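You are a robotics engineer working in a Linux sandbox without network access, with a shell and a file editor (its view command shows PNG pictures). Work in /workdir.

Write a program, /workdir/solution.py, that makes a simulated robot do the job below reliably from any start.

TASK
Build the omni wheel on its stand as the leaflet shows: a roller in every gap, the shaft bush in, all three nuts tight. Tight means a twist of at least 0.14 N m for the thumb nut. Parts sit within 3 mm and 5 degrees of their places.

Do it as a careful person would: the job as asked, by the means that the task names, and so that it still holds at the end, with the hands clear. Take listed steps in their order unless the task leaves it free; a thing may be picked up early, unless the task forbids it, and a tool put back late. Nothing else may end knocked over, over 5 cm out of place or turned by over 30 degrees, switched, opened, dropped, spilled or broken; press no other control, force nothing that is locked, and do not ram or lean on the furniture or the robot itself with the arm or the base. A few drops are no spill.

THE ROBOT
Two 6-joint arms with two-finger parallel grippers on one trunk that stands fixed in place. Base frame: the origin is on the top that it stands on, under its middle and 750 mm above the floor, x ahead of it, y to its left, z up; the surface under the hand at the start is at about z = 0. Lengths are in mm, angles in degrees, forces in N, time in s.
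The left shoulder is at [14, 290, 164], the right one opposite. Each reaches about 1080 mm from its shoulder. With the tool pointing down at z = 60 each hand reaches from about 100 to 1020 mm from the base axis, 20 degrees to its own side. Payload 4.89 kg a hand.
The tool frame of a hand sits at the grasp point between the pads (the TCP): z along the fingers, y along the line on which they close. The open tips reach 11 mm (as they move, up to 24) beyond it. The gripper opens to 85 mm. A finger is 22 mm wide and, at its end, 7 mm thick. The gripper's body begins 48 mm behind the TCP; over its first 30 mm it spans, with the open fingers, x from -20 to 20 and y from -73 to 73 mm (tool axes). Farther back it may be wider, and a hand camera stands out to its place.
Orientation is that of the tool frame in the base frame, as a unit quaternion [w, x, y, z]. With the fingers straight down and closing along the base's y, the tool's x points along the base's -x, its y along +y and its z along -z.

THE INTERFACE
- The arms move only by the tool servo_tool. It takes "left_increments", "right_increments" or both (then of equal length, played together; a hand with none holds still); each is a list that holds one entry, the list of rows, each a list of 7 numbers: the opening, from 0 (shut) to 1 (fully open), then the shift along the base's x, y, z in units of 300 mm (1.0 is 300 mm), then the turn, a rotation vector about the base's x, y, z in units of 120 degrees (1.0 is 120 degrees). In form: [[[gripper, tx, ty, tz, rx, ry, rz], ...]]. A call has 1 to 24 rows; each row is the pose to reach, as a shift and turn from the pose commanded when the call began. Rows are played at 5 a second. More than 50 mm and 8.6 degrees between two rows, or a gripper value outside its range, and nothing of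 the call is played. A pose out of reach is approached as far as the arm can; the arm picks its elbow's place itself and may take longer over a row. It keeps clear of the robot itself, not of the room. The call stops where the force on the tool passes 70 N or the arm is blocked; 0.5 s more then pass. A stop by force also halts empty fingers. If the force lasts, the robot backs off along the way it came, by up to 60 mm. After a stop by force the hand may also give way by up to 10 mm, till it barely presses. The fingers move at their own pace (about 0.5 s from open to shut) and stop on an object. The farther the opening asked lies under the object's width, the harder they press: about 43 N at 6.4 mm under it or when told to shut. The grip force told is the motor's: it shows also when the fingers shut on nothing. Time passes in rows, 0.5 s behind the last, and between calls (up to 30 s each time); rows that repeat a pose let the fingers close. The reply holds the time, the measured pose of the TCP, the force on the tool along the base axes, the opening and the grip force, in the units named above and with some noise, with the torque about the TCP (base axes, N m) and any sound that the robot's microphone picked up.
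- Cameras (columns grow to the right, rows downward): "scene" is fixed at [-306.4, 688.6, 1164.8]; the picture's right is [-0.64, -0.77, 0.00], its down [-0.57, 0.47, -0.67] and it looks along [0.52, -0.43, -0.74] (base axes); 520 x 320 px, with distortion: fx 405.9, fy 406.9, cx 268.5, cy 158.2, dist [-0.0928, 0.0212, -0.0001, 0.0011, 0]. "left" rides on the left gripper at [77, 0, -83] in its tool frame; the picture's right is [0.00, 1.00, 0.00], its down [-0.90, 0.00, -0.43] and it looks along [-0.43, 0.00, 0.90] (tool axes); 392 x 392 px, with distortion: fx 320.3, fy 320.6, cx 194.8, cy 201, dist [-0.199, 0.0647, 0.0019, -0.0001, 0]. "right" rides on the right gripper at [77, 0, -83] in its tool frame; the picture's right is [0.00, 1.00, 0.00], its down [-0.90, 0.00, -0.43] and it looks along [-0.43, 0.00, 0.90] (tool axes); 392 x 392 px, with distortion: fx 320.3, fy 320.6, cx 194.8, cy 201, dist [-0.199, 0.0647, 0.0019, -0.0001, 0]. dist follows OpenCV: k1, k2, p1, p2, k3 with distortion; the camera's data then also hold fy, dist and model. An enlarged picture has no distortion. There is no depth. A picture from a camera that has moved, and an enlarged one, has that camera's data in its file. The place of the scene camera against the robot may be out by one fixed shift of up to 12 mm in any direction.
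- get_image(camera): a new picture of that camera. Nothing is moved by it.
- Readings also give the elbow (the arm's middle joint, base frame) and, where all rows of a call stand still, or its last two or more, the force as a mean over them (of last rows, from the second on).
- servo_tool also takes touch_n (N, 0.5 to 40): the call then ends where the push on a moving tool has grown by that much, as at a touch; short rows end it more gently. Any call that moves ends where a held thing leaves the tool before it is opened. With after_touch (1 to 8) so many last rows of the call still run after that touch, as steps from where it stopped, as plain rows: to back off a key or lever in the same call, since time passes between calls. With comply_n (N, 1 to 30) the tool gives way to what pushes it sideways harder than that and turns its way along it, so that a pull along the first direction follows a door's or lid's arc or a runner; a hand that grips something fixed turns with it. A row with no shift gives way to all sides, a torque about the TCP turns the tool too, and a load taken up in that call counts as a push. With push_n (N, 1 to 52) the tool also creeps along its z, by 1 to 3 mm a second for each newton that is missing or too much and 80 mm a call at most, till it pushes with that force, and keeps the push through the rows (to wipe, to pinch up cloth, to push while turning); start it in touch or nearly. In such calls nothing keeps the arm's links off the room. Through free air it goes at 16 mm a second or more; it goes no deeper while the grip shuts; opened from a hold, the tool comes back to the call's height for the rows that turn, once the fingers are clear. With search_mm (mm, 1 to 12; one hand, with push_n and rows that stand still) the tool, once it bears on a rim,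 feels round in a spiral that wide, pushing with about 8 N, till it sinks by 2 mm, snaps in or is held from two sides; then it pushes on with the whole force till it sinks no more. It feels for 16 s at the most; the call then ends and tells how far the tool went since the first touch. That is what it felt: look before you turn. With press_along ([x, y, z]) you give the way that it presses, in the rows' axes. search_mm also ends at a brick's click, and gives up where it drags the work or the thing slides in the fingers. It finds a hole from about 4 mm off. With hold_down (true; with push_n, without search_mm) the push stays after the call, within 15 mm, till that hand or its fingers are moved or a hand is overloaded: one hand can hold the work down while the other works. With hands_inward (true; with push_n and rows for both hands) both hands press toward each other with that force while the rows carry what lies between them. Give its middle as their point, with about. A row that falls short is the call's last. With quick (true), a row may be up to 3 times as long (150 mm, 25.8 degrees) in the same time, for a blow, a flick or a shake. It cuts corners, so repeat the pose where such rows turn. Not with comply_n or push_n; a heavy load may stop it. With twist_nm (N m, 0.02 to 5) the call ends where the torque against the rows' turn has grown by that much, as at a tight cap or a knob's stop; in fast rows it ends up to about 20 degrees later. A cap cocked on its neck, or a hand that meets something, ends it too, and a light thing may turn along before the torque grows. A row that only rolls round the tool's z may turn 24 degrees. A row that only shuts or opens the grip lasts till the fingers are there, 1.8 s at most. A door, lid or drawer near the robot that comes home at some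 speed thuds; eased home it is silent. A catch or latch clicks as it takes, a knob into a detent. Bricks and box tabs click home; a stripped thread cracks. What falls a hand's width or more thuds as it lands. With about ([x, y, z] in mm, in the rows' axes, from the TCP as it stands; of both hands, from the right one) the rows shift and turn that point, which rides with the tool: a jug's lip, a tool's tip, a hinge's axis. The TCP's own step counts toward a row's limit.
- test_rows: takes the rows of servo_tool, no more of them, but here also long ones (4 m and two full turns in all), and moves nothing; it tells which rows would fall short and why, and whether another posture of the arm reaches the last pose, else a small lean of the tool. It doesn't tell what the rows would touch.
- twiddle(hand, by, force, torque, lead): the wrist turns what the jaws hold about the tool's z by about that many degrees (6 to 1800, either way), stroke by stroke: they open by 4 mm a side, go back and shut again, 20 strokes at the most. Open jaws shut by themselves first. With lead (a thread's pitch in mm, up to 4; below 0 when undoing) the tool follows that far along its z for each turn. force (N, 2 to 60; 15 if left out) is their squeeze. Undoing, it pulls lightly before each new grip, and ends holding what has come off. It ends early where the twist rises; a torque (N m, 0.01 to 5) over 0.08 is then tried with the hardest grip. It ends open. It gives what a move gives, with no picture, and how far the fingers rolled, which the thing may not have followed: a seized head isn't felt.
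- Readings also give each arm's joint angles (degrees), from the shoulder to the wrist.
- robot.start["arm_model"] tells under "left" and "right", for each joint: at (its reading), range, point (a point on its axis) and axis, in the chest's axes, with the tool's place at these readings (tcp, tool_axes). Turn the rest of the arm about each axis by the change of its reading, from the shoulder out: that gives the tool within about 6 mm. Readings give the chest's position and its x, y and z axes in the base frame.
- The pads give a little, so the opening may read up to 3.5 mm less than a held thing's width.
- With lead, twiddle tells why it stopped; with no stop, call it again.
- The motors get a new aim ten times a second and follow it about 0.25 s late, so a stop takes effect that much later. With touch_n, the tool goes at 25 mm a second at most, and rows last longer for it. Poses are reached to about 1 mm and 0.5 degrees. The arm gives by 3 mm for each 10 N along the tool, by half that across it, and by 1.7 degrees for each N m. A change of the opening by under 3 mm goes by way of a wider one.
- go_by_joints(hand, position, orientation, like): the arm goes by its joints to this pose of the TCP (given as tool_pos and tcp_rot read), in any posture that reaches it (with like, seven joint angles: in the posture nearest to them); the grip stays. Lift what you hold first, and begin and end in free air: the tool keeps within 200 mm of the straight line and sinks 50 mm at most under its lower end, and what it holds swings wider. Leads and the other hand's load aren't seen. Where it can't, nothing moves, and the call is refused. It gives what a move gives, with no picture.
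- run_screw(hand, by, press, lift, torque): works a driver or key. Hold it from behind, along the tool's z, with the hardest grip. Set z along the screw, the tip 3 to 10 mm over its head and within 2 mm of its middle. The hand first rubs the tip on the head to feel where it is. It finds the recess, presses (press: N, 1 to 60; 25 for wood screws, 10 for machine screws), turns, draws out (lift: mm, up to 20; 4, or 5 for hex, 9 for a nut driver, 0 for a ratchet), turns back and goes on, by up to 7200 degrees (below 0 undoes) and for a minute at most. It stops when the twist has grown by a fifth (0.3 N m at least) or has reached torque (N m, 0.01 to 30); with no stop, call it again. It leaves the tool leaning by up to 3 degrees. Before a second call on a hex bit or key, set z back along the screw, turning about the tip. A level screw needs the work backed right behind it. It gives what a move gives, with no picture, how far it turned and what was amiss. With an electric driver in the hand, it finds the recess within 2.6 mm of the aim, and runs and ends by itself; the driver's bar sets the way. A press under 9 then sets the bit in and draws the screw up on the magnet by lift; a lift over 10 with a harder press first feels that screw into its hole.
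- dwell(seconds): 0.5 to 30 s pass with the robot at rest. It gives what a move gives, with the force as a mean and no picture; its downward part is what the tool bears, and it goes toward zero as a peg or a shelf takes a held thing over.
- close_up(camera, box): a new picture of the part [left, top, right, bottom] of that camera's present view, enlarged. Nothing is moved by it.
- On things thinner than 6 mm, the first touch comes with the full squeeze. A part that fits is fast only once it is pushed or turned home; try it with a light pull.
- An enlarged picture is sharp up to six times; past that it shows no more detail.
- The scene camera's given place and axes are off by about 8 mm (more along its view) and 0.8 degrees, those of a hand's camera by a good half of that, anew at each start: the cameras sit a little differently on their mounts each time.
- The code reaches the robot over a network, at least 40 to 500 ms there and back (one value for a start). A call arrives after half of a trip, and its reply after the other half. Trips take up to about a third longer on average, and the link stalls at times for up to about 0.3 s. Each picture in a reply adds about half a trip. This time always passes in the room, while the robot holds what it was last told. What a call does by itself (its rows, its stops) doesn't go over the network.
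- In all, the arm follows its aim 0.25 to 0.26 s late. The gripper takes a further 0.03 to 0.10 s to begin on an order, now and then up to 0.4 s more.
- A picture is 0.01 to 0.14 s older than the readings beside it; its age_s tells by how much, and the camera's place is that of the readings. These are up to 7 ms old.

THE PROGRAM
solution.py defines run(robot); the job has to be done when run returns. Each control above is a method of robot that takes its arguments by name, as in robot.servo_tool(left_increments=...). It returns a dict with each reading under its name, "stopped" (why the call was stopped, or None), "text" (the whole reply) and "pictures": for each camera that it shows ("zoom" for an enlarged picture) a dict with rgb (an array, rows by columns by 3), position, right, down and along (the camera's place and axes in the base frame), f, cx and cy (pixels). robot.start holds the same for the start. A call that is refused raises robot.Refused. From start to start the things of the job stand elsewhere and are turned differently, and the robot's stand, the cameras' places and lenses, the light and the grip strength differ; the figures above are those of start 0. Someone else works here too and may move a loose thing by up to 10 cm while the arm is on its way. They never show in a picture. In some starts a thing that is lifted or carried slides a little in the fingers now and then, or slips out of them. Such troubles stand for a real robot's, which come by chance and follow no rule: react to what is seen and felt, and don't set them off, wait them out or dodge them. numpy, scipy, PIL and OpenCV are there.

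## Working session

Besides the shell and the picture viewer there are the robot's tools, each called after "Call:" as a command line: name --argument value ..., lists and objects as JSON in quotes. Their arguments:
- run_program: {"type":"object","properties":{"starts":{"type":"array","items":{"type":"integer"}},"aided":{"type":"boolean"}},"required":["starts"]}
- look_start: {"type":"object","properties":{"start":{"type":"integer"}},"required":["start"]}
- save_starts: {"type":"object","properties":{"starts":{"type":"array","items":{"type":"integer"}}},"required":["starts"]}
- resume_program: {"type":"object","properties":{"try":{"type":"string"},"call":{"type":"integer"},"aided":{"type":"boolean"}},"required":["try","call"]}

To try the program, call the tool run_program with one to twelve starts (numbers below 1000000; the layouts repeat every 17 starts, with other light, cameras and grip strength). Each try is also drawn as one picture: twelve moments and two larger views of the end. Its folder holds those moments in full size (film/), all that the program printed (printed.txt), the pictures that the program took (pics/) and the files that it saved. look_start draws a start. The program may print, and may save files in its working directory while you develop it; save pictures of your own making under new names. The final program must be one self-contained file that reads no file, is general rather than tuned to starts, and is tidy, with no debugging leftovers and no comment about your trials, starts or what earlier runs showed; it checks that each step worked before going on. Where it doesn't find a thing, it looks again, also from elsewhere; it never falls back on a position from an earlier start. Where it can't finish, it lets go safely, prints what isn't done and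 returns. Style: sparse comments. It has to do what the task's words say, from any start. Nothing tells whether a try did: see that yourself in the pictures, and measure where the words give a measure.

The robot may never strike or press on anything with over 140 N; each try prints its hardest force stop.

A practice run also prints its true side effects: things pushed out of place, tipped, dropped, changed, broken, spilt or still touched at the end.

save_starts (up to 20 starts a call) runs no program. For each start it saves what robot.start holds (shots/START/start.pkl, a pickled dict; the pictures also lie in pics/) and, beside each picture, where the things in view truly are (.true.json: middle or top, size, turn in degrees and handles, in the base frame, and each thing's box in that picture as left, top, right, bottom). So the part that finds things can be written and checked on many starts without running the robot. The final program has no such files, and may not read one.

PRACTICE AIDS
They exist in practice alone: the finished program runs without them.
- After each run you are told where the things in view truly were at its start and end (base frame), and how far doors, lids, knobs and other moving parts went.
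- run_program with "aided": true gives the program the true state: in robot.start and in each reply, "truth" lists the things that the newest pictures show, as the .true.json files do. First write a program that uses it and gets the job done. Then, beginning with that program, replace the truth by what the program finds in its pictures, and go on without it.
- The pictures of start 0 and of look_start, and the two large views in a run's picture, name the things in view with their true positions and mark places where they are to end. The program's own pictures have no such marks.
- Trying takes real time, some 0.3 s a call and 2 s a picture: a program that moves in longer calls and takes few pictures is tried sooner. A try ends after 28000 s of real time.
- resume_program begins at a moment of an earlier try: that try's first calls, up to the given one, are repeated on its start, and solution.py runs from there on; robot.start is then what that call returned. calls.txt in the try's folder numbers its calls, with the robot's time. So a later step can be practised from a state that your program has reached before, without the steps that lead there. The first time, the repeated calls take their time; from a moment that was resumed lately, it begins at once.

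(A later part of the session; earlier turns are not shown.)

Call:
run_program --starts '[69,81,82,83,84,85,86,87,88,89,90,91]'

```text
start 69: the program ran to its end; ended at 1850 s after 1020 calls; force stops 0; side effects: none; picture: runs/032_start69/film.png
truly, at the start (base frame, mm): roller carrier middle [239.0, 355.0, 16.0], turned 2.0 degrees; rubber roller middle [450.0, -200.0, 22.0], turned -90.0 degrees; rubber roller middle [450.0, -252.0, 22.0], turned -90.0 degrees; rubber roller middle [450.0, -304.0, 22.0], turned -90.0 degrees; rubber roller middle [450.0, -356.0, 22.0], turned -90.0 degrees; rubber roller middle [450.0, -408.0, 22.0], turned -90.0 degrees; rubber roller middle [450.0, -460.0, 22.0], turned -90.0 degrees; carrier cover middle [420.0, 387.0, 13.0], turned -73.0 degrees; roller carrier middle [209.0, 157.0, 16.0], turned -84.0 degrees; rubber roller middle [365.0, -200.0, 22.0], turned -90.0 degrees; rubber roller middle [365.0, -252.0, 22.0], turned -90.0 degrees; rubber roller middle [365.0, -304.0, 22.0], turned -90.0 degrees; rubber roller middle [365.0, -356.0, 22.0], turned -90.0 degrees; rubber roller middle [365.0, -408.0, 22.0], turned -90.0 degrees; rubber roller middle [365.0, -460.0, 22.0], turned -90.0 degrees; carrier cover middle [443.0, 166.0, 13.0], turned -16.0 degrees
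truly, at the end (base frame, mm): roller carrier middle [330.0, -50.0, 42.0], turned 30.0 degrees; rubber roller middle [286.0, -74.0, 47.0], turned 30.0 degrees; carrier cover middle [330.0, -50.0, 55.0], turned -90.0 degrees; roller carrier middle [329.0, -50.0, 68.0], turned -90.0 degrees; rubber roller middle [305.0, -93.0, 72.0], turned -120.0 degrees; rubber roller middle [329.0, -99.0, 47.0], turned 90.0 degrees; carrier cover middle [329.0, -50.0, 81.0], turned -90.0 degrees; shaft bush middle [330.0, -49.0, 67.0], turned 92.0 degrees; thumb nut middle [316.0, -74.0, 93.0], turned 169.0 degrees; drink bottle cap middle [631.0, -514.0, 228.0], turned -65.0 degrees; wheel parts board middle [360.0, -329.0, 12.0], turned -90.0 degrees; drink bottle middle [631.0, -514.0, 118.0], turned -65.0 degrees; block middle [599.0, -403.0, 38.0], turned -67.0 degrees; wheel leaflet middle [635.0, 320.0, 133.0], turned -90.0 degrees; wheel parts board middle [354.0, 245.0, 4.0], turned -95.0 degrees; cardboard flap middle [621.0, -243.0, 64.0], turned to -0.0 degrees (shut 0.0, open 150.0)
truly, parts that move: cardboard flap turns from 0 (shut) to 150 (open) degrees: -0 at the start, -0 to -0 on the way, -0 at the end
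nut: the fingers missed it; trying again
The wheel is built.

start 81: the program ran to its end; ended at 1495 s after 948 calls; force stops 0; side effects: none; picture: runs/032_start81/film.png
truly, at the start (base frame, mm): roller carrier middle [252.0, 308.0, 16.0], turned 48.0 degrees; rubber roller middle [450.0, -150.0, 22.0], turned -90.0 degrees; rubber roller middle [450.0, -202.0, 22.0], turned -90.0 degrees; rubber roller middle [450.0, -254.0, 22.0], turned -90.0 degrees; rubber roller middle [450.0, -306.0, 22.0], turned -90.0 degrees; rubber roller middle [450.0, -358.0, 22.0], turned -90.0 degrees; rubber roller middle [450.0, -410.0, 22.0], turned -90.0 degrees; carrier cover middle [431.0, 357.0, 13.0], turned -77.0 degrees; roller carrier middle [248.0, 149.0, 16.0], turned -96.0 degrees; rubber roller middle [365.0, -202.0, 22.0], turned -90.0 degrees; rubber roller middle [365.0, -254.0, 22.0], turned -90.0 degrees; rubber roller middle [365.0, -306.0, 22.0], turned -90.0 degrees; rubber roller middle [365.0, -358.0, 22.0], turned -90.0 degrees; rubber roller middle [365.0, -410.0, 22.0], turned -90.0 degrees; carrier cover middle [431.0, 183.0, 13.0], turned -62.0 degrees; shaft bush middle [258.0, -417.0, 39.0], turned 5.0 degrees
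truly, at the end (base frame, mm): roller carrier middle [329.0, -1.0, 42.0], turned 30.0 degrees; rubber roller middle [286.0, -25.0, 47.0], turned -150.0 degrees; carrier cover middle [329.0, -1.0, 55.0], turned -90.0 degrees; roller carrier middle [329.0, -1.0, 68.0], turned -90.0 degrees; rubber roller middle [355.0, -44.0, 73.0], turned 120.0 degrees; rubber roller middle [304.0, -44.0, 73.0], turned 60.0 degrees; rubber roller middle [330.0, -51.0, 47.0], turned 90.0 degrees; carrier cover middle [329.0, -1.0, 81.0], turned -90.0 degrees; shaft bush middle [329.0, -1.0, 67.0], turned 49.0 degrees; thumb nut middle [316.0, -25.0, 93.0], turned -93.0 degrees; drink bottle middle [631.0, -464.0, 118.0], turned -65.0 degrees; wheel parts board middle [360.0, -280.0, 12.0], turned -90.0 degrees; wheel leaflet middle [635.0, 370.0, 133.0], turned -90.0 degrees; wheel parts board middle [357.0, 267.0, 4.0], turned -94.0 degrees; block middle [599.0, -337.0, 38.0], turned -95.0 degrees
grey cover: it has been moved; trying again
The wheel is built.

start 82: the program ran to its end; ended at 1767 s after 949 calls; force stops 0; side effects: none; picture: runs/032_start82/film.png
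truly, at the start (base frame, mm): roller carrier middle [278.0, 401.0, 14.0], turned 90.0 degrees; rubber roller middle [450.0, -200.0, 22.0], turned -90.0 degrees; rubber roller middle [450.0, -252.0, 22.0], turned -90.0 degrees; rubber roller middle [450.0, -304.0, 22.0], turned -90.0 degrees; rubber roller middle [450.0, -356.0, 22.0], turned -90.0 degrees; rubber roller middle [450.0, -408.0, 22.0], turned -90.0 degrees; rubber roller middle [450.0, -460.0, 22.0], turned -90.0 degrees; carrier cover middle [433.0, 386.0, 13.0], turned -122.0 degrees; roller carrier middle [233.0, 190.0, 16.0], turned 112.0 degrees; rubber roller middle [365.0, -200.0, 22.0], turned -90.0 degrees; rubber roller middle [365.0, -252.0, 22.0], turned -90.0 degrees; rubber roller middle [365.0, -304.0, 22.0], turned -90.0 degrees; rubber roller middle [365.0, -356.0, 22.0], turned -90.0 degrees; rubber roller middle [365.0, -408.0, 22.0], turned -90.0 degrees; rubber roller middle [365.0, -460.0, 22.0], turned -90.0 degrees; carrier cover middle [441.0, 149.0, 13.0], turned -59.0 degrees
truly, at the end (base frame, mm): roller carrier middle [329.0, -51.0, 42.0], turned 30.0 degrees; rubber roller middle [329.0, -1.0, 47.0], turned -90.0 degrees; rubber roller middle [354.0, -94.0, 73.0], turned -60.0 degrees; rubber roller middle [286.0, -76.0, 47.0], turned 30.0 degrees; rubber roller middle [286.0, -26.0, 47.0], turned -30.0 degrees; rubber roller middle [354.0, -8.0, 72.0], turned 60.0 degrees; carrier cover middle [329.0, -51.0, 55.0], turned 150.0 degrees; roller carrier middle [329.0, -51.0, 68.0], turned 150.0 degrees; rubber roller middle [305.0, -94.0, 72.0], turned -120.0 degrees; rubber roller middle [379.0, -51.0, 73.0], turned -180.0 degrees; rubber roller middle [279.0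, -51.0, 72.0], turned 0.0 degrees; rubber roller middle [305.0, -8.0, 72.0], turned 120.0 degrees; rubber roller middle [330.0, -101.0, 47.0], turned 90.0 degrees; carrier cover middle [329.0, -51.0, 81.0], turned -90.0 degrees; shaft bush middle [329.0, -51.0, 67.0], turned -150.0 degrees; thumb nut middle [316.0, -75.0, 93.0], turned -94.0 degrees
The wheel is built.

start 83: the program ran to its end; ended at 1293 s after 770 calls; force stops 0; side effects: none; picture: runs/032_start83/film.png
truly, at the start (base frame, mm): roller carrier middle [241.0, 385.0, 16.0], turned 121.0 degrees; rubber roller middle [450.0, -200.0, 22.0], turned -90.0 degrees; rubber roller middle [450.0, -252.0, 22.0], turned -90.0 degrees; rubber roller middle [450.0, -304.0, 22.0], turned -90.0 degrees; rubber roller middle [450.0, -356.0, 22.0], turned -90.0 degrees; rubber roller middle [450.0, -408.0, 22.0], turned -90.0 degrees; rubber roller middle [450.0, -460.0, 22.0], turned -90.0 degrees; carrier cover middle [431.0, 340.0, 13.0], turned -94.0 degrees; roller carrier middle [211.0, 165.0, 16.0], turned -161.0 degrees; rubber roller middle [365.0, -200.0, 22.0], turned -90.0 degrees; rubber roller middle [365.0, -252.0, 22.0], turned -90.0 degrees; rubber roller middle [365.0, -304.0, 22.0], turned -90.0 degrees; rubber roller middle [365.0, -356.0, 22.0], turned -90.0 degrees; rubber roller middle [365.0, -408.0, 22.0], turned -90.0 degrees; rubber roller middle [365.0, -460.0, 22.0], turned -90.0 degrees; carrier cover middle [442.0, 184.0, 13.0], turned -54.0 degrees
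truly, at the end (base frame, mm): roller carrier middle [330.0, -50.0, 42.0], turned 150.0 degrees; rubber roller middle [373.0, -75.0, 47.0], turned 150.0 degrees; rubber roller middle [330.0, -100.0, 47.0], turned 89.0 degrees; rubber roller middle [286.0, -75.0, 47.0], turned 30.0 degrees; rubber roller middle [379.0, -51.0, 73.0], turned 0.0 degrees; rubber roller middle [373.0, -26.0, 47.0], turned 30.0 degrees; carrier cover middle [329.0, -50.0, 55.0], turned -90.0 degrees; roller carrier middle [330.0, -51.0, 68.0], turned 150.0 degrees; rubber roller middle [355.0, -8.0, 73.0], turned -120.0 degrees; rubber roller middle [279.0, -50.0, 73.0], turned 0.0 degrees; rubber roller middle [305.0, -94.0, 73.0], turned 60.0 degrees; rubber roller middle [355.0, -94.0, 73.0], turned 120.0 degrees; carrier cover middle [329.0, -50.0, 81.0], turned -90.0 degrees; shaft bush middle [548.0, -385.0, 15.0], turned 90.0 degrees; thumb nut middle [234.0, -87.0, 8.0], turned -152.0 degrees; thumb nut middle [493.0, -524.0, 8.0], turned 163.0 degrees
Not finished: no bush was found. Still to do: bush, nut, nut, nut.

start 84: the program ran to its end; ended at 1288 s after 898 calls; force stops 0; side effects: none; picture: runs/032_start84/film.png
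truly, at the start (base frame, mm): roller carrier middle [279.0, 441.0, 15.0], turned -32.0 degrees; rubber roller middle [450.0, -150.0, 22.0], turned -90.0 degrees; rubber roller middle [450.0, -202.0, 22.0], turned -90.0 degrees; rubber roller middle [450.0, -254.0, 22.0], turned -90.0 degrees; rubber roller middle [450.0, -306.0, 22.0], turned -90.0 degrees; rubber roller middle [450.0, -358.0, 22.0], turned -90.0 degrees; rubber roller middle [450.0, -410.0, 22.0], turned -90.0 degrees; carrier cover middle [440.0, 358.0, 13.0], turned -98.0 degrees; roller carrier middle [220.0, 170.0, 16.0], turned 124.0 degrees; rubber roller middle [365.0, -150.0, 22.0], turned -90.0 degrees; rubber roller middle [365.0, -202.0, 22.0], turned -90.0 degrees; rubber roller middle [365.0, -254.0, 22.0], turned -90.0 degrees; rubber roller middle [365.0, -306.0, 22.0], turned -90.0 degrees; rubber roller middle [365.0, -358.0, 22.0], turned -90.0 degrees; rubber roller middle [365.0, -410.0, 22.0], turned -90.0 degrees; carrier cover middle [440.0, 202.0, 13.0], turned -58.0 degrees
truly, at the end (base frame, mm): roller carrier middle [330.0, 0.0, 42.0], turned -89.0 degrees; carrier cover middle [330.0, 0.0, 55.0], turned 151.0 degrees; roller carrier middle [329.0, 0.0, 68.0], turned 150.0 degrees; rubber roller middle [287.0, -26.0, 47.0], turned -149.0 degrees; rubber roller middle [331.0, -50.0, 47.0], turned -89.0 degrees; rubber roller middle [354.0, -44.0, 72.0], turned 120.0 degrees; rubber roller middle [304.0, -44.0, 73.0], turned 60.0 degrees; rubber roller middle [379.0, 0.0, 72.0], turned 0.0 degrees; carrier cover middle [329.0, 0.0, 81.0], turned -90.0 degrees; shaft bush middle [330.0, 0.0, 67.0], turned 89.0 degrees; thumb nut middle [358.0, 0.0, 93.0], turned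 -83.0 degrees; thumb nut middle [316.0, -24.0, 93.0], turned 83.0 degrees; drink bottle cap middle [631.0, -464.0, 228.0], turned -65.0 degrees; drink bottle middle [631.0, -464.0, 118.0], turned -65.0 degrees; wheel parts board middle [360.0, -280.0, 12.0], turned -90.0 degrees; wheel parts board middle [360.0, 279.0, 4.0], turned -90.0 degrees
nut: it has been moved; trying again
The wheel is built.

start 85: the program ran to its end; ended at 1191 s after 859 calls; force stops 0; side effects: none; picture: runs/032_start85/film.png
truly, at the start (base frame, mm): rubber roller middle [400.0, -150.0, 22.0], turned -90.0 degrees; rubber roller middle [400.0, -202.0, 22.0], turned -90.0 degrees; rubber roller middle [400.0, -254.0, 22.0], turned -90.0 degrees; rubber roller middle [400.0, -306.0, 22.0], turned -90.0 degrees; rubber roller middle [400.0, -358.0, 22.0], turned -90.0 degrees; rubber roller middle [400.0, -410.0, 22.0], turned -90.0 degrees; carrier cover middle [400.0, 349.0, 13.0], turned -79.0 degrees; roller carrier middle [402.0, 169.0, 16.0], turned 166.0 degrees; rubber roller middle [315.0, -150.0, 22.0], turned -90.0 degrees; rubber roller middle [315.0, -202.0, 22.0], turned -90.0 degrees; rubber roller middle [315.0, -254.0, 22.0], turned -90.0 degrees; rubber roller middle [315.0, -306.0, 22.0], turned -90.0 degrees; rubber roller middle [315.0, -358.0, 22.0], turned -90.0 degrees; rubber roller middle [315.0, -410.0, 22.0], turned -90.0 degrees; carrier cover middle [439.0, -19.0, 5.0], turned -90.0 degrees; shaft bush middle [257.0, -320.0, 39.0], turned -8.0 degrees
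truly, at the end (base frame, mm): roller carrier middle [280.0, 0.0, 42.0], turned 30.0 degrees; rubber roller middle [237.0, -25.0, 47.0], turned -150.0 degrees; rubber roller middle [304.0, 42.0, 72.0], turned -120.0 degrees; rubber roller middle [255.0, 42.0, 72.0], turned -60.0 degrees; rubber roller middle [254.0, -44.0, 72.0], turned 60.0 degrees; carrier cover middle [279.0, -1.0, 55.0], turned -90.0 degrees; roller carrier middle [280.0, -1.0, 68.0], turned 150.0 degrees; rubber roller middle [329.0, -1.0, 72.0], turned -180.0 degrees; rubber roller middle [230.0, -1.0, 72.0], turned 180.0 degrees; rubber roller middle [279.0, -50.0, 47.0], turned 91.0 degrees; rubber roller middle [305.0, -44.0, 73.0], turned 120.0 degrees; carrier cover middle [280.0, -1.0, 81.0], turned -90.0 degrees; shaft bush middle [279.0, -1.0, 67.0], turned 69.0 degrees; thumb nut middle [308.0, 0.0, 93.0], turned 55.0 degrees; thumb nut middle [266.0, 24.0, 93.0], turned 135.0 degrees; thumb nut middle [266.0, -25.0, 93.0], turned 122.0 degrees
The wheel is built.

start 86: the program ran to its end; ended at 1431 s after 929 calls; force stops 0; side effects: none; picture: runs/032_start86/film.png
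truly, at the start (base frame, mm): roller carrier middle [239.0, 355.0, 16.0], turned 2.0 degrees; rubber roller middle [450.0, -200.0, 22.0], turned -90.0 degrees; rubber roller middle [450.0, -252.0, 22.0], turned -90.0 degrees; rubber roller middle [450.0, -304.0, 22.0], turned -90.0 degrees; rubber roller middle [450.0, -356.0, 22.0], turned -90.0 degrees; rubber roller middle [450.0, -408.0, 22.0], turned -90.0 degrees; rubber roller middle [450.0, -460.0, 22.0], turned -90.0 degrees; carrier cover middle [420.0, 387.0, 13.0], turned -73.0 degrees; roller carrier middle [209.0, 157.0, 16.0], turned -84.0 degrees; rubber roller middle [365.0, -200.0, 22.0], turned -90.0 degrees; rubber roller middle [365.0, -252.0, 22.0], turned -90.0 degrees; rubber roller middle [365.0, -304.0, 22.0], turned -90.0 degrees; rubber roller middle [365.0, -356.0, 22.0], turned -90.0 degrees; rubber roller middle [365.0, -408.0, 22.0], turned -90.0 degrees; rubber roller middle [365.0, -460.0, 22.0], turned -90.0 degrees; carrier cover middle [443.0, 166.0, 13.0], turned -16.0 degrees
truly, at the end (base frame, mm): roller carrier middle [329.0, -51.0, 42.0], turned 29.0 degrees; rubber roller middle [304.0, -94.0, 73.0], turned -120.0 degrees; rubber roller middle [329.0, -1.0, 47.0], turned 90.0 degrees; rubber roller middle [329.0, -101.0, 47.0], turned 89.0 degrees; rubber roller middle [279.0, -50.0, 72.0], turned 0.0 degrees; rubber roller middle [286.0, -76.0, 47.0], turned 30.0 degrees; carrier cover middle [329.0, -50.0, 55.0], turned -90.0 degrees; roller carrier middle [329.0, -50.0, 68.0], turned -90.0 degrees; rubber roller middle [354.0, -8.0, 72.0], turned -120.0 degrees; rubber roller middle [354.0, -94.0, 73.0], turned 120.0 degrees; rubber roller middle [304.0,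 -7.0, 72.0], turned 121.0 degrees; rubber roller middle [287.0, -25.0, 47.0], turned -31.0 degrees; carrier cover middle [329.0, -50.0, 81.0], turned -90.0 degrees; shaft bush middle [329.0, -51.0, 67.0], turned 73.0 degrees; thumb nut middle [357.0, -51.0, 93.0], turned -156.0 degrees; thumb nut middle [315.0, -75.0, 93.0], turned 179.0 degrees
The wheel is built.

start 87: the program ran to its end; ended at 1807 s after 1012 calls; force stops 1, the hardest at 70 N; side effects: none; picture: runs/032_start87/film.png
truly, at the start (base frame, mm): roller carrier middle [278.0, 414.0, 16.0], turned -74.0 degrees; rubber roller middle [450.0, -100.0, 22.0], turned -90.0 degrees; rubber roller middle [450.0, -152.0, 22.0], turned -90.0 degrees; rubber roller middle [450.0, -204.0, 22.0], turned -90.0 degrees; rubber roller middle [450.0, -256.0, 22.0], turned -90.0 degrees; rubber roller middle [450.0, -308.0, 22.0], turned -90.0 degrees; rubber roller middle [450.0, -360.0, 22.0], turned -90.0 degrees; carrier cover middle [430.0, 425.0, 13.0], turned -94.0 degrees; roller carrier middle [243.0, 249.0, 16.0], turned 25.0 degrees; rubber roller middle [365.0, -100.0, 22.0], turned -90.0 degrees; rubber roller middle [365.0, -152.0, 22.0], turned -90.0 degrees; rubber roller middle [365.0, -204.0, 22.0], turned -90.0 degrees; rubber roller middle [365.0, -256.0, 22.0], turned -90.0 degrees; rubber roller middle [365.0, -308.0, 22.0], turned -90.0 degrees; rubber roller middle [365.0, -360.0, 22.0], turned -90.0 degrees; carrier cover middle [436.0, 248.0, 13.0], turned -73.0 degrees
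truly, at the end (base frame, mm): roller carrier middle [329.0, 49.0, 42.0], turned -91.0 degrees; rubber roller middle [286.0, 74.0, 47.0], turned 148.0 degrees; rubber roller middle [303.0, 6.0, 72.0], turned -121.0 degrees; rubber roller middle [379.0, 48.0, 72.0], turned 179.0 degrees; rubber roller middle [354.0, 92.0, 72.0], turned -121.0 degrees; rubber roller middle [279.0, 50.0, 72.0], turned -1.0 degrees; carrier cover middle [329.0, 49.0, 55.0], turned 149.0 degrees; roller carrier middle [329.0, 49.0, 68.0], turned 29.0 degrees; rubber roller middle [328.0, -1.0, 47.0], turned -91.0 degrees; rubber roller middle [285.0, 24.0, 47.0], turned -151.0 degrees; rubber roller middle [354.0, 5.0, 72.0], turned -61.0 degrees; rubber roller middle [305.0, 92.0, 72.0], turned 119.0 degrees; rubber roller middle [329.0, 99.0, 47.0], turned 89.0 degrees; carrier cover middle [329.0, 49.0, 81.0], turned -91.0 degrees; shaft bush middle [329.0, 49.0, 67.0], turned 16.0 degrees; thumb nut middle [315.0, 25.0, 93.0], turned 97.0 degrees
grey cover: it slipped out; trying again
roller: it does not go in; trying again
bush: it slipped out; trying again
The wheel is built.

start 88: the program ran to its end; ended at 1380 s after 986 calls; force stops 0; side effects: none; picture: runs/032_start88/film.png
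truly, at the start (base frame, mm): roller carrier middle [232.0, 397.0, 16.0], turned -131.0 degrees; rubber roller middle [432.0, -206.0, 22.0], turned -88.0 degrees; rubber roller middle [434.0, -258.0, 22.0], turned -88.0 degrees; rubber roller middle [437.0, -310.0, 22.0], turned -88.0 degrees; rubber roller middle [439.0, -362.0, 22.0], turned -88.0 degrees; rubber roller middle [441.0, -414.0, 22.0], turned -88.0 degrees; rubber roller middle [443.0, -465.0, 22.0], turned -88.0 degrees; carrier cover middle [417.0, 418.0, 11.0], turned 178.0 degrees; roller carrier middle [247.0, 240.0, 16.0], turned 2.0 degrees; rubber roller middle [347.0, -209.0, 22.0], turned -88.0 degrees; rubber roller middle [350.0, -261.0, 22.0], turned -88.0 degrees; rubber roller middle [352.0, -313.0, 22.0], turned -88.0 degrees; rubber roller middle [354.0, -365.0, 22.0], turned -88.0 degrees; rubber roller middle [356.0, -417.0, 22.0], turned -88.0 degrees; rubber roller middle [359.0, -469.0, 22.0], turned -88.0 degrees; carrier cover middle [442.0, 166.0, 13.0], turned -57.0 degrees
truly, at the end (base frame, mm): roller carrier middle [329.0, -51.0, 42.0], turned -90.0 degrees; rubber roller middle [286.0, -76.0, 47.0], turned 31.0 degrees; carrier cover middle [329.0, -51.0, 55.0], turned 150.0 degrees; roller carrier middle [329.0, -51.0, 68.0], turned -90.0 degrees; rubber roller middle [354.0, -93.0, 73.0], turned 120.0 degrees; rubber roller middle [330.0, -101.0, 47.0], turned 91.0 degrees; rubber roller middle [303.0, -94.0, 73.0], turned 60.0 degrees; carrier cover middle [329.0, -51.0, 81.0], turned -90.0 degrees; shaft bush middle [329.0, -51.0, 67.0], turned -27.0 degrees; thumb nut middle [315.0, -75.0, 93.0], turned 37.0 degrees; wheel parts board middle [348.0,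 -340.0, 12.0], turned -88.0 degrees; drink bottle middle [631.0, -514.0, 118.0], turned -65.0 degrees; wheel leaflet middle [635.0, 320.0, 133.0], turned -90.0 degrees; wheel parts board middle [360.0, 242.0, 4.0], turned -89.0 degrees; block middle [668.0, -387.0, 38.0], turned -103.0 degrees; cardboard flap middle [621.0, -243.0, 64.0], turned to -0.0 degrees (shut 0.0, open 150.0)
truly, parts that move: cardboard flap turns from 0 (shut) to 150 (open) degrees: -0 at the start, -0 to -0 on the way, -0 at the end
roller: it does not go in; trying again
grey cover: it slipped out; trying again
The wheel is built.

start 89: the program ran to its end; ended at 1269 s after 823 calls; force stops 0; side effects: none; picture: runs/032_start89/film.png
truly, at the start (base frame, mm): roller carrier middle [228.0, 332.0, 16.0], turned 161.0 degrees; rubber roller middle [453.0, -194.0, 22.0], turned -93.0 degrees; rubber roller middle [450.0, -246.0, 22.0], turned -93.0 degrees; rubber roller middle [447.0, -298.0, 22.0], turned -93.0 degrees; rubber roller middle [444.0, -350.0, 22.0], turned -93.0 degrees; rubber roller middle [441.0, -402.0, 22.0], turned -93.0 degrees; rubber roller middle [438.0, -454.0, 22.0], turned -93.0 degrees; carrier cover middle [440.0, 308.0, 13.0], turned -98.0 degrees; roller carrier middle [234.0, 152.0, 16.0], turned -88.0 degrees; rubber roller middle [368.0, -189.0, 22.0], turned -93.0 degrees; rubber roller middle [365.0, -241.0, 22.0], turned -93.0 degrees; rubber roller middle [362.0, -293.0, 22.0], turned -93.0 degrees; rubber roller middle [359.0, -345.0, 22.0], turned -93.0 degrees; rubber roller middle [356.0, -397.0, 22.0], turned -93.0 degrees; rubber roller middle [353.0, -449.0, 22.0], turned -93.0 degrees; carrier cover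 middle [440.0, 152.0, 13.0], turned -58.0 degrees
truly, at the end (base frame, mm): roller carrier middle [330.0, -50.0, 42.0], turned 150.0 degrees; rubber roller middle [305.0, -7.0, 73.0], turned -60.0 degrees; rubber roller middle [330.0, -100.0, 47.0], turned -90.0 degrees; rubber roller middle [379.0, -50.0, 72.0], turned 0.0 degrees; rubber roller middle [287.0, -75.0, 47.0], turned 30.0 degrees; rubber roller middle [355.0, -93.0, 72.0], turned 120.0 degrees; carrier cover middle [329.0, -50.0, 55.0], turned -90.0 degrees; roller carrier middle [329.0, -50.0, 68.0], turned -90.0 degrees; rubber roller middle [354.0, -7.0, 72.0], turned -120.0 degrees; rubber roller middle [279.0, -50.0, 73.0], turned -179.0 degrees; rubber roller middle [304.0, -93.0, 72.0], turned 60.0 degrees; rubber roller middle [287.0, -25.0, 47.0], turned -29.0 degrees; rubber roller middle [330.0, 0.0, 47.0], turned 90.0 degrees; carrier cover middle [329.0, -50.0, 81.0], turned -90.0 degrees; shaft bush middle [330.0, -50.0, 67.0], turned 118.0 degrees; thumb nut middle [316.0, -75.0, 93.0], turned 170.0 degrees
The wheel is built.

start 90: the program ran to its end; ended at 1147 s after 930 calls; force stops 0; side effects: none; picture: runs/032_start90/film.png
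truly, at the start (base frame, mm): roller carrier middle [264.0, 429.0, 16.0], turned -97.0 degrees; rubber roller middle [450.0, -150.0, 22.0], turned -90.0 degrees; rubber roller middle [450.0, -202.0, 22.0], turned -90.0 degrees; rubber roller middle [450.0, -254.0, 22.0], turned -90.0 degrees; rubber roller middle [450.0, -306.0, 22.0], turned -90.0 degrees; rubber roller middle [450.0, -358.0, 22.0], turned -90.0 degrees; rubber roller middle [450.0, -410.0, 22.0], turned -90.0 degrees; carrier cover middle [435.0, 379.0, 13.0], turned -97.0 degrees; roller carrier middle [205.0, 202.0, 16.0], turned -32.0 degrees; rubber roller middle [365.0, -150.0, 22.0], turned -90.0 degrees; rubber roller middle [365.0, -202.0, 22.0], turned -90.0 degrees; rubber roller middle [365.0, -254.0, 22.0], turned -90.0 degrees; rubber roller middle [365.0, -306.0, 22.0], turned -90.0 degrees; rubber roller middle [365.0, -358.0, 22.0], turned -90.0 degrees; rubber roller middle [365.0, -410.0, 22.0], turned -90.0 degrees; carrier cover middle [437.0, 223.0, 13.0], turned -57.0 degrees
truly, at the end (base frame, mm): roller carrier middle [330.0, 0.0, 42.0], turned -90.0 degrees; rubber roller middle [330.0, 49.0, 47.0], turned -90.0 degrees; rubber roller middle [281.0, -1.0, 73.0], turned 0.0 degrees; rubber roller middle [287.0, 25.0, 47.0], turned -31.0 degrees; carrier cover middle [330.0, 0.0, 55.0], turned 150.0 degrees; roller carrier middle [330.0, -1.0, 68.0], turned -90.0 degrees; rubber roller middle [306.0, 42.0, 73.0], turned -60.0 degrees; rubber roller middle [380.0, -1.0, 73.0], turned 0.0 degrees; rubber roller middle [355.0, 42.0, 73.0], turned 60.0 degrees; carrier cover middle [330.0, -1.0, 81.0], turned -90.0 degrees; shaft bush middle [330.0, 0.0, 67.0], turned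 37.0 degrees; thumb nut middle [525.0, -267.0, 10.0], turned 90.0 degrees; thumb nut middle [483.0, -289.0, 16.0], turned -108.0 degrees; thumb nut middle [201.0, -163.0, 9.0], turned 101.0 degrees; drink bottle cap middle [631.0, -464.0, 228.0], turned -65.0 degrees; drink bottle middle [631.0, -464.0, 118.0], turned -65.0 degrees
grey cover: it slipped out; trying again
roller: it slipped out; trying again
nut: it slipped out; trying again
nut: it can be neither gripped nor pushed; trying again
nut: it can be neither gripped nor pushed; trying again
nut: it can be neither gripped nor pushed; trying again
nut: it can be neither gripped nor pushed; trying again
nut: it can be neither gripped nor pushed; trying again
nut: it can be neither gripped nor pushed; trying again
nut: it can be neither gripped nor pushed; trying again
nut: it can be neither gripped nor pushed; trying again
nut: it can be neither gripped nor pushed; trying again
nut: it can be neither gripped nor pushed; trying again
nut: it can be neither gripped nor pushed; trying again
nut: it can be neither gripped nor pushed; trying again
nut: it can be neither gripped nor pushed; trying again
Not finished: the nut could not be fitted. Still to do: nut, nut, nut.

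start 91: the program ran to its end; ended at 1408 s after 928 calls; force stops 0; side effects: none; picture: runs/032_start91/film.png
truly, at the start (base frame, mm): roller carrier middle [210.0, 334.0, 15.0], turned -107.0 degrees; rubber roller middle [455.0, -219.0, 22.0], turned -95.0 degrees; rubber roller middle [451.0, -271.0, 22.0], turned -95.0 degrees; rubber roller middle [446.0, -323.0, 22.0], turned -95.0 degrees; rubber roller middle [442.0, -375.0, 22.0], turned -95.0 degrees; rubber roller middle [438.0, -427.0, 22.0], turned -95.0 degrees; rubber roller middle [433.0, -479.0, 22.0], turned -95.0 degrees; carrier cover middle [431.0, 344.0, 13.0], turned 152.0 degrees; roller carrier middle [297.0, 167.0, 16.0], turned -107.0 degrees; rubber roller middle [370.0, -212.0, 22.0], turned -95.0 degrees; rubber roller middle [366.0, -264.0, 22.0], turned -95.0 degrees; rubber roller middle [362.0, -316.0, 22.0], turned -95.0 degrees; rubber roller middle [357.0, -368.0, 22.0], turned -95.0 degrees; rubber roller middle [353.0, -420.0, 22.0], turned -95.0 degrees; rubber roller middle [348.0, -471.0, 22.0], turned -95.0 degrees; carrier cover middle [446.0, 126.0, 13.0], turned -86.0 degrees
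truly, at the end (base frame, mm): roller carrier middle [330.0, -50.0, 42.0], turned -91.0 degrees; rubber roller middle [355.0, -8.0, 72.0], turned -120.0 degrees; rubber roller middle [280.0, -51.0, 73.0], turned 0.0 degrees; rubber roller middle [304.0, -93.0, 73.0], turned 60.0 degrees; rubber roller middle [330.0, -1.0, 47.0], turned 89.0 degrees; carrier cover middle [330.0, -51.0, 55.0], turned 149.0 degrees; roller carrier middle [330.0, -51.0, 68.0], turned -90.0 degrees; rubber roller middle [286.0, -75.0, 47.0], turned -151.0 degrees; rubber roller middle [379.0, -51.0, 72.0], turned 180.0 degrees; rubber roller middle [329.0, -100.0, 47.0], turned 89.0 degrees; rubber roller middle [305.0, -8.0, 72.0], turned 120.0 degrees; rubber roller middle [287.0, -25.0, 47.0], turned -31.0 degrees; carrier cover middle [330.0, -51.0, 81.0], turned -90.0 degrees; shaft bush middle [330.0, -51.0, 67.0], turned -78.0 degrees; thumb nut middle [316.0, -74.0, 93.0], turned 107.0 degrees; thumb nut middle [358.0, -50.0, 93.0], turned -157.0 degrees
roller: it does not go in; trying again
The wheel is built.
```

```bash
cd /workdir/dev; ls; wc -l src/*; ls ../runs | tail -20
```

```text
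ba0.py
base0.py
build.py
cal_left.pkl
cal_right.pkl
core0.py
devhooks.py
ed.py
geo.pkl
geo1.py
lib.py
ortho0.py
reach.pkl
show.py
src
stats.py
sum.sh
sv
t1.py
t10.py
t11.py
t12.py
t13.py
t14.py
t15.py
t2.py
t20.py
t21.py
t22.py
t23.py
t24.py
t3.py
t4.py
t5.py
t6.py
t7.py
t8.py
t9.py
util.py
v007.pkl
x1.py
x2.py
x3.py
x4.py
x5.py
x6.py
x7.py
x8.py
x9.py
  128 src/a_geometry.py
  216 src/b_shapes.py
  285 src/c_vision.py
  156 src/d_table.py
  238 src/e_arm.py
   94 src/e_grasps.py
  555 src/f_job.py
 1672 total
031_start71
031_start75
031_start76
031_start77
031_start78
031_start79
031_start80
032_start69
032_start81
032_start82
032_start83
032_start84
032_start85
032_start86
032_start87
032_start88
032_start89
032_start90
032_start91
x
```

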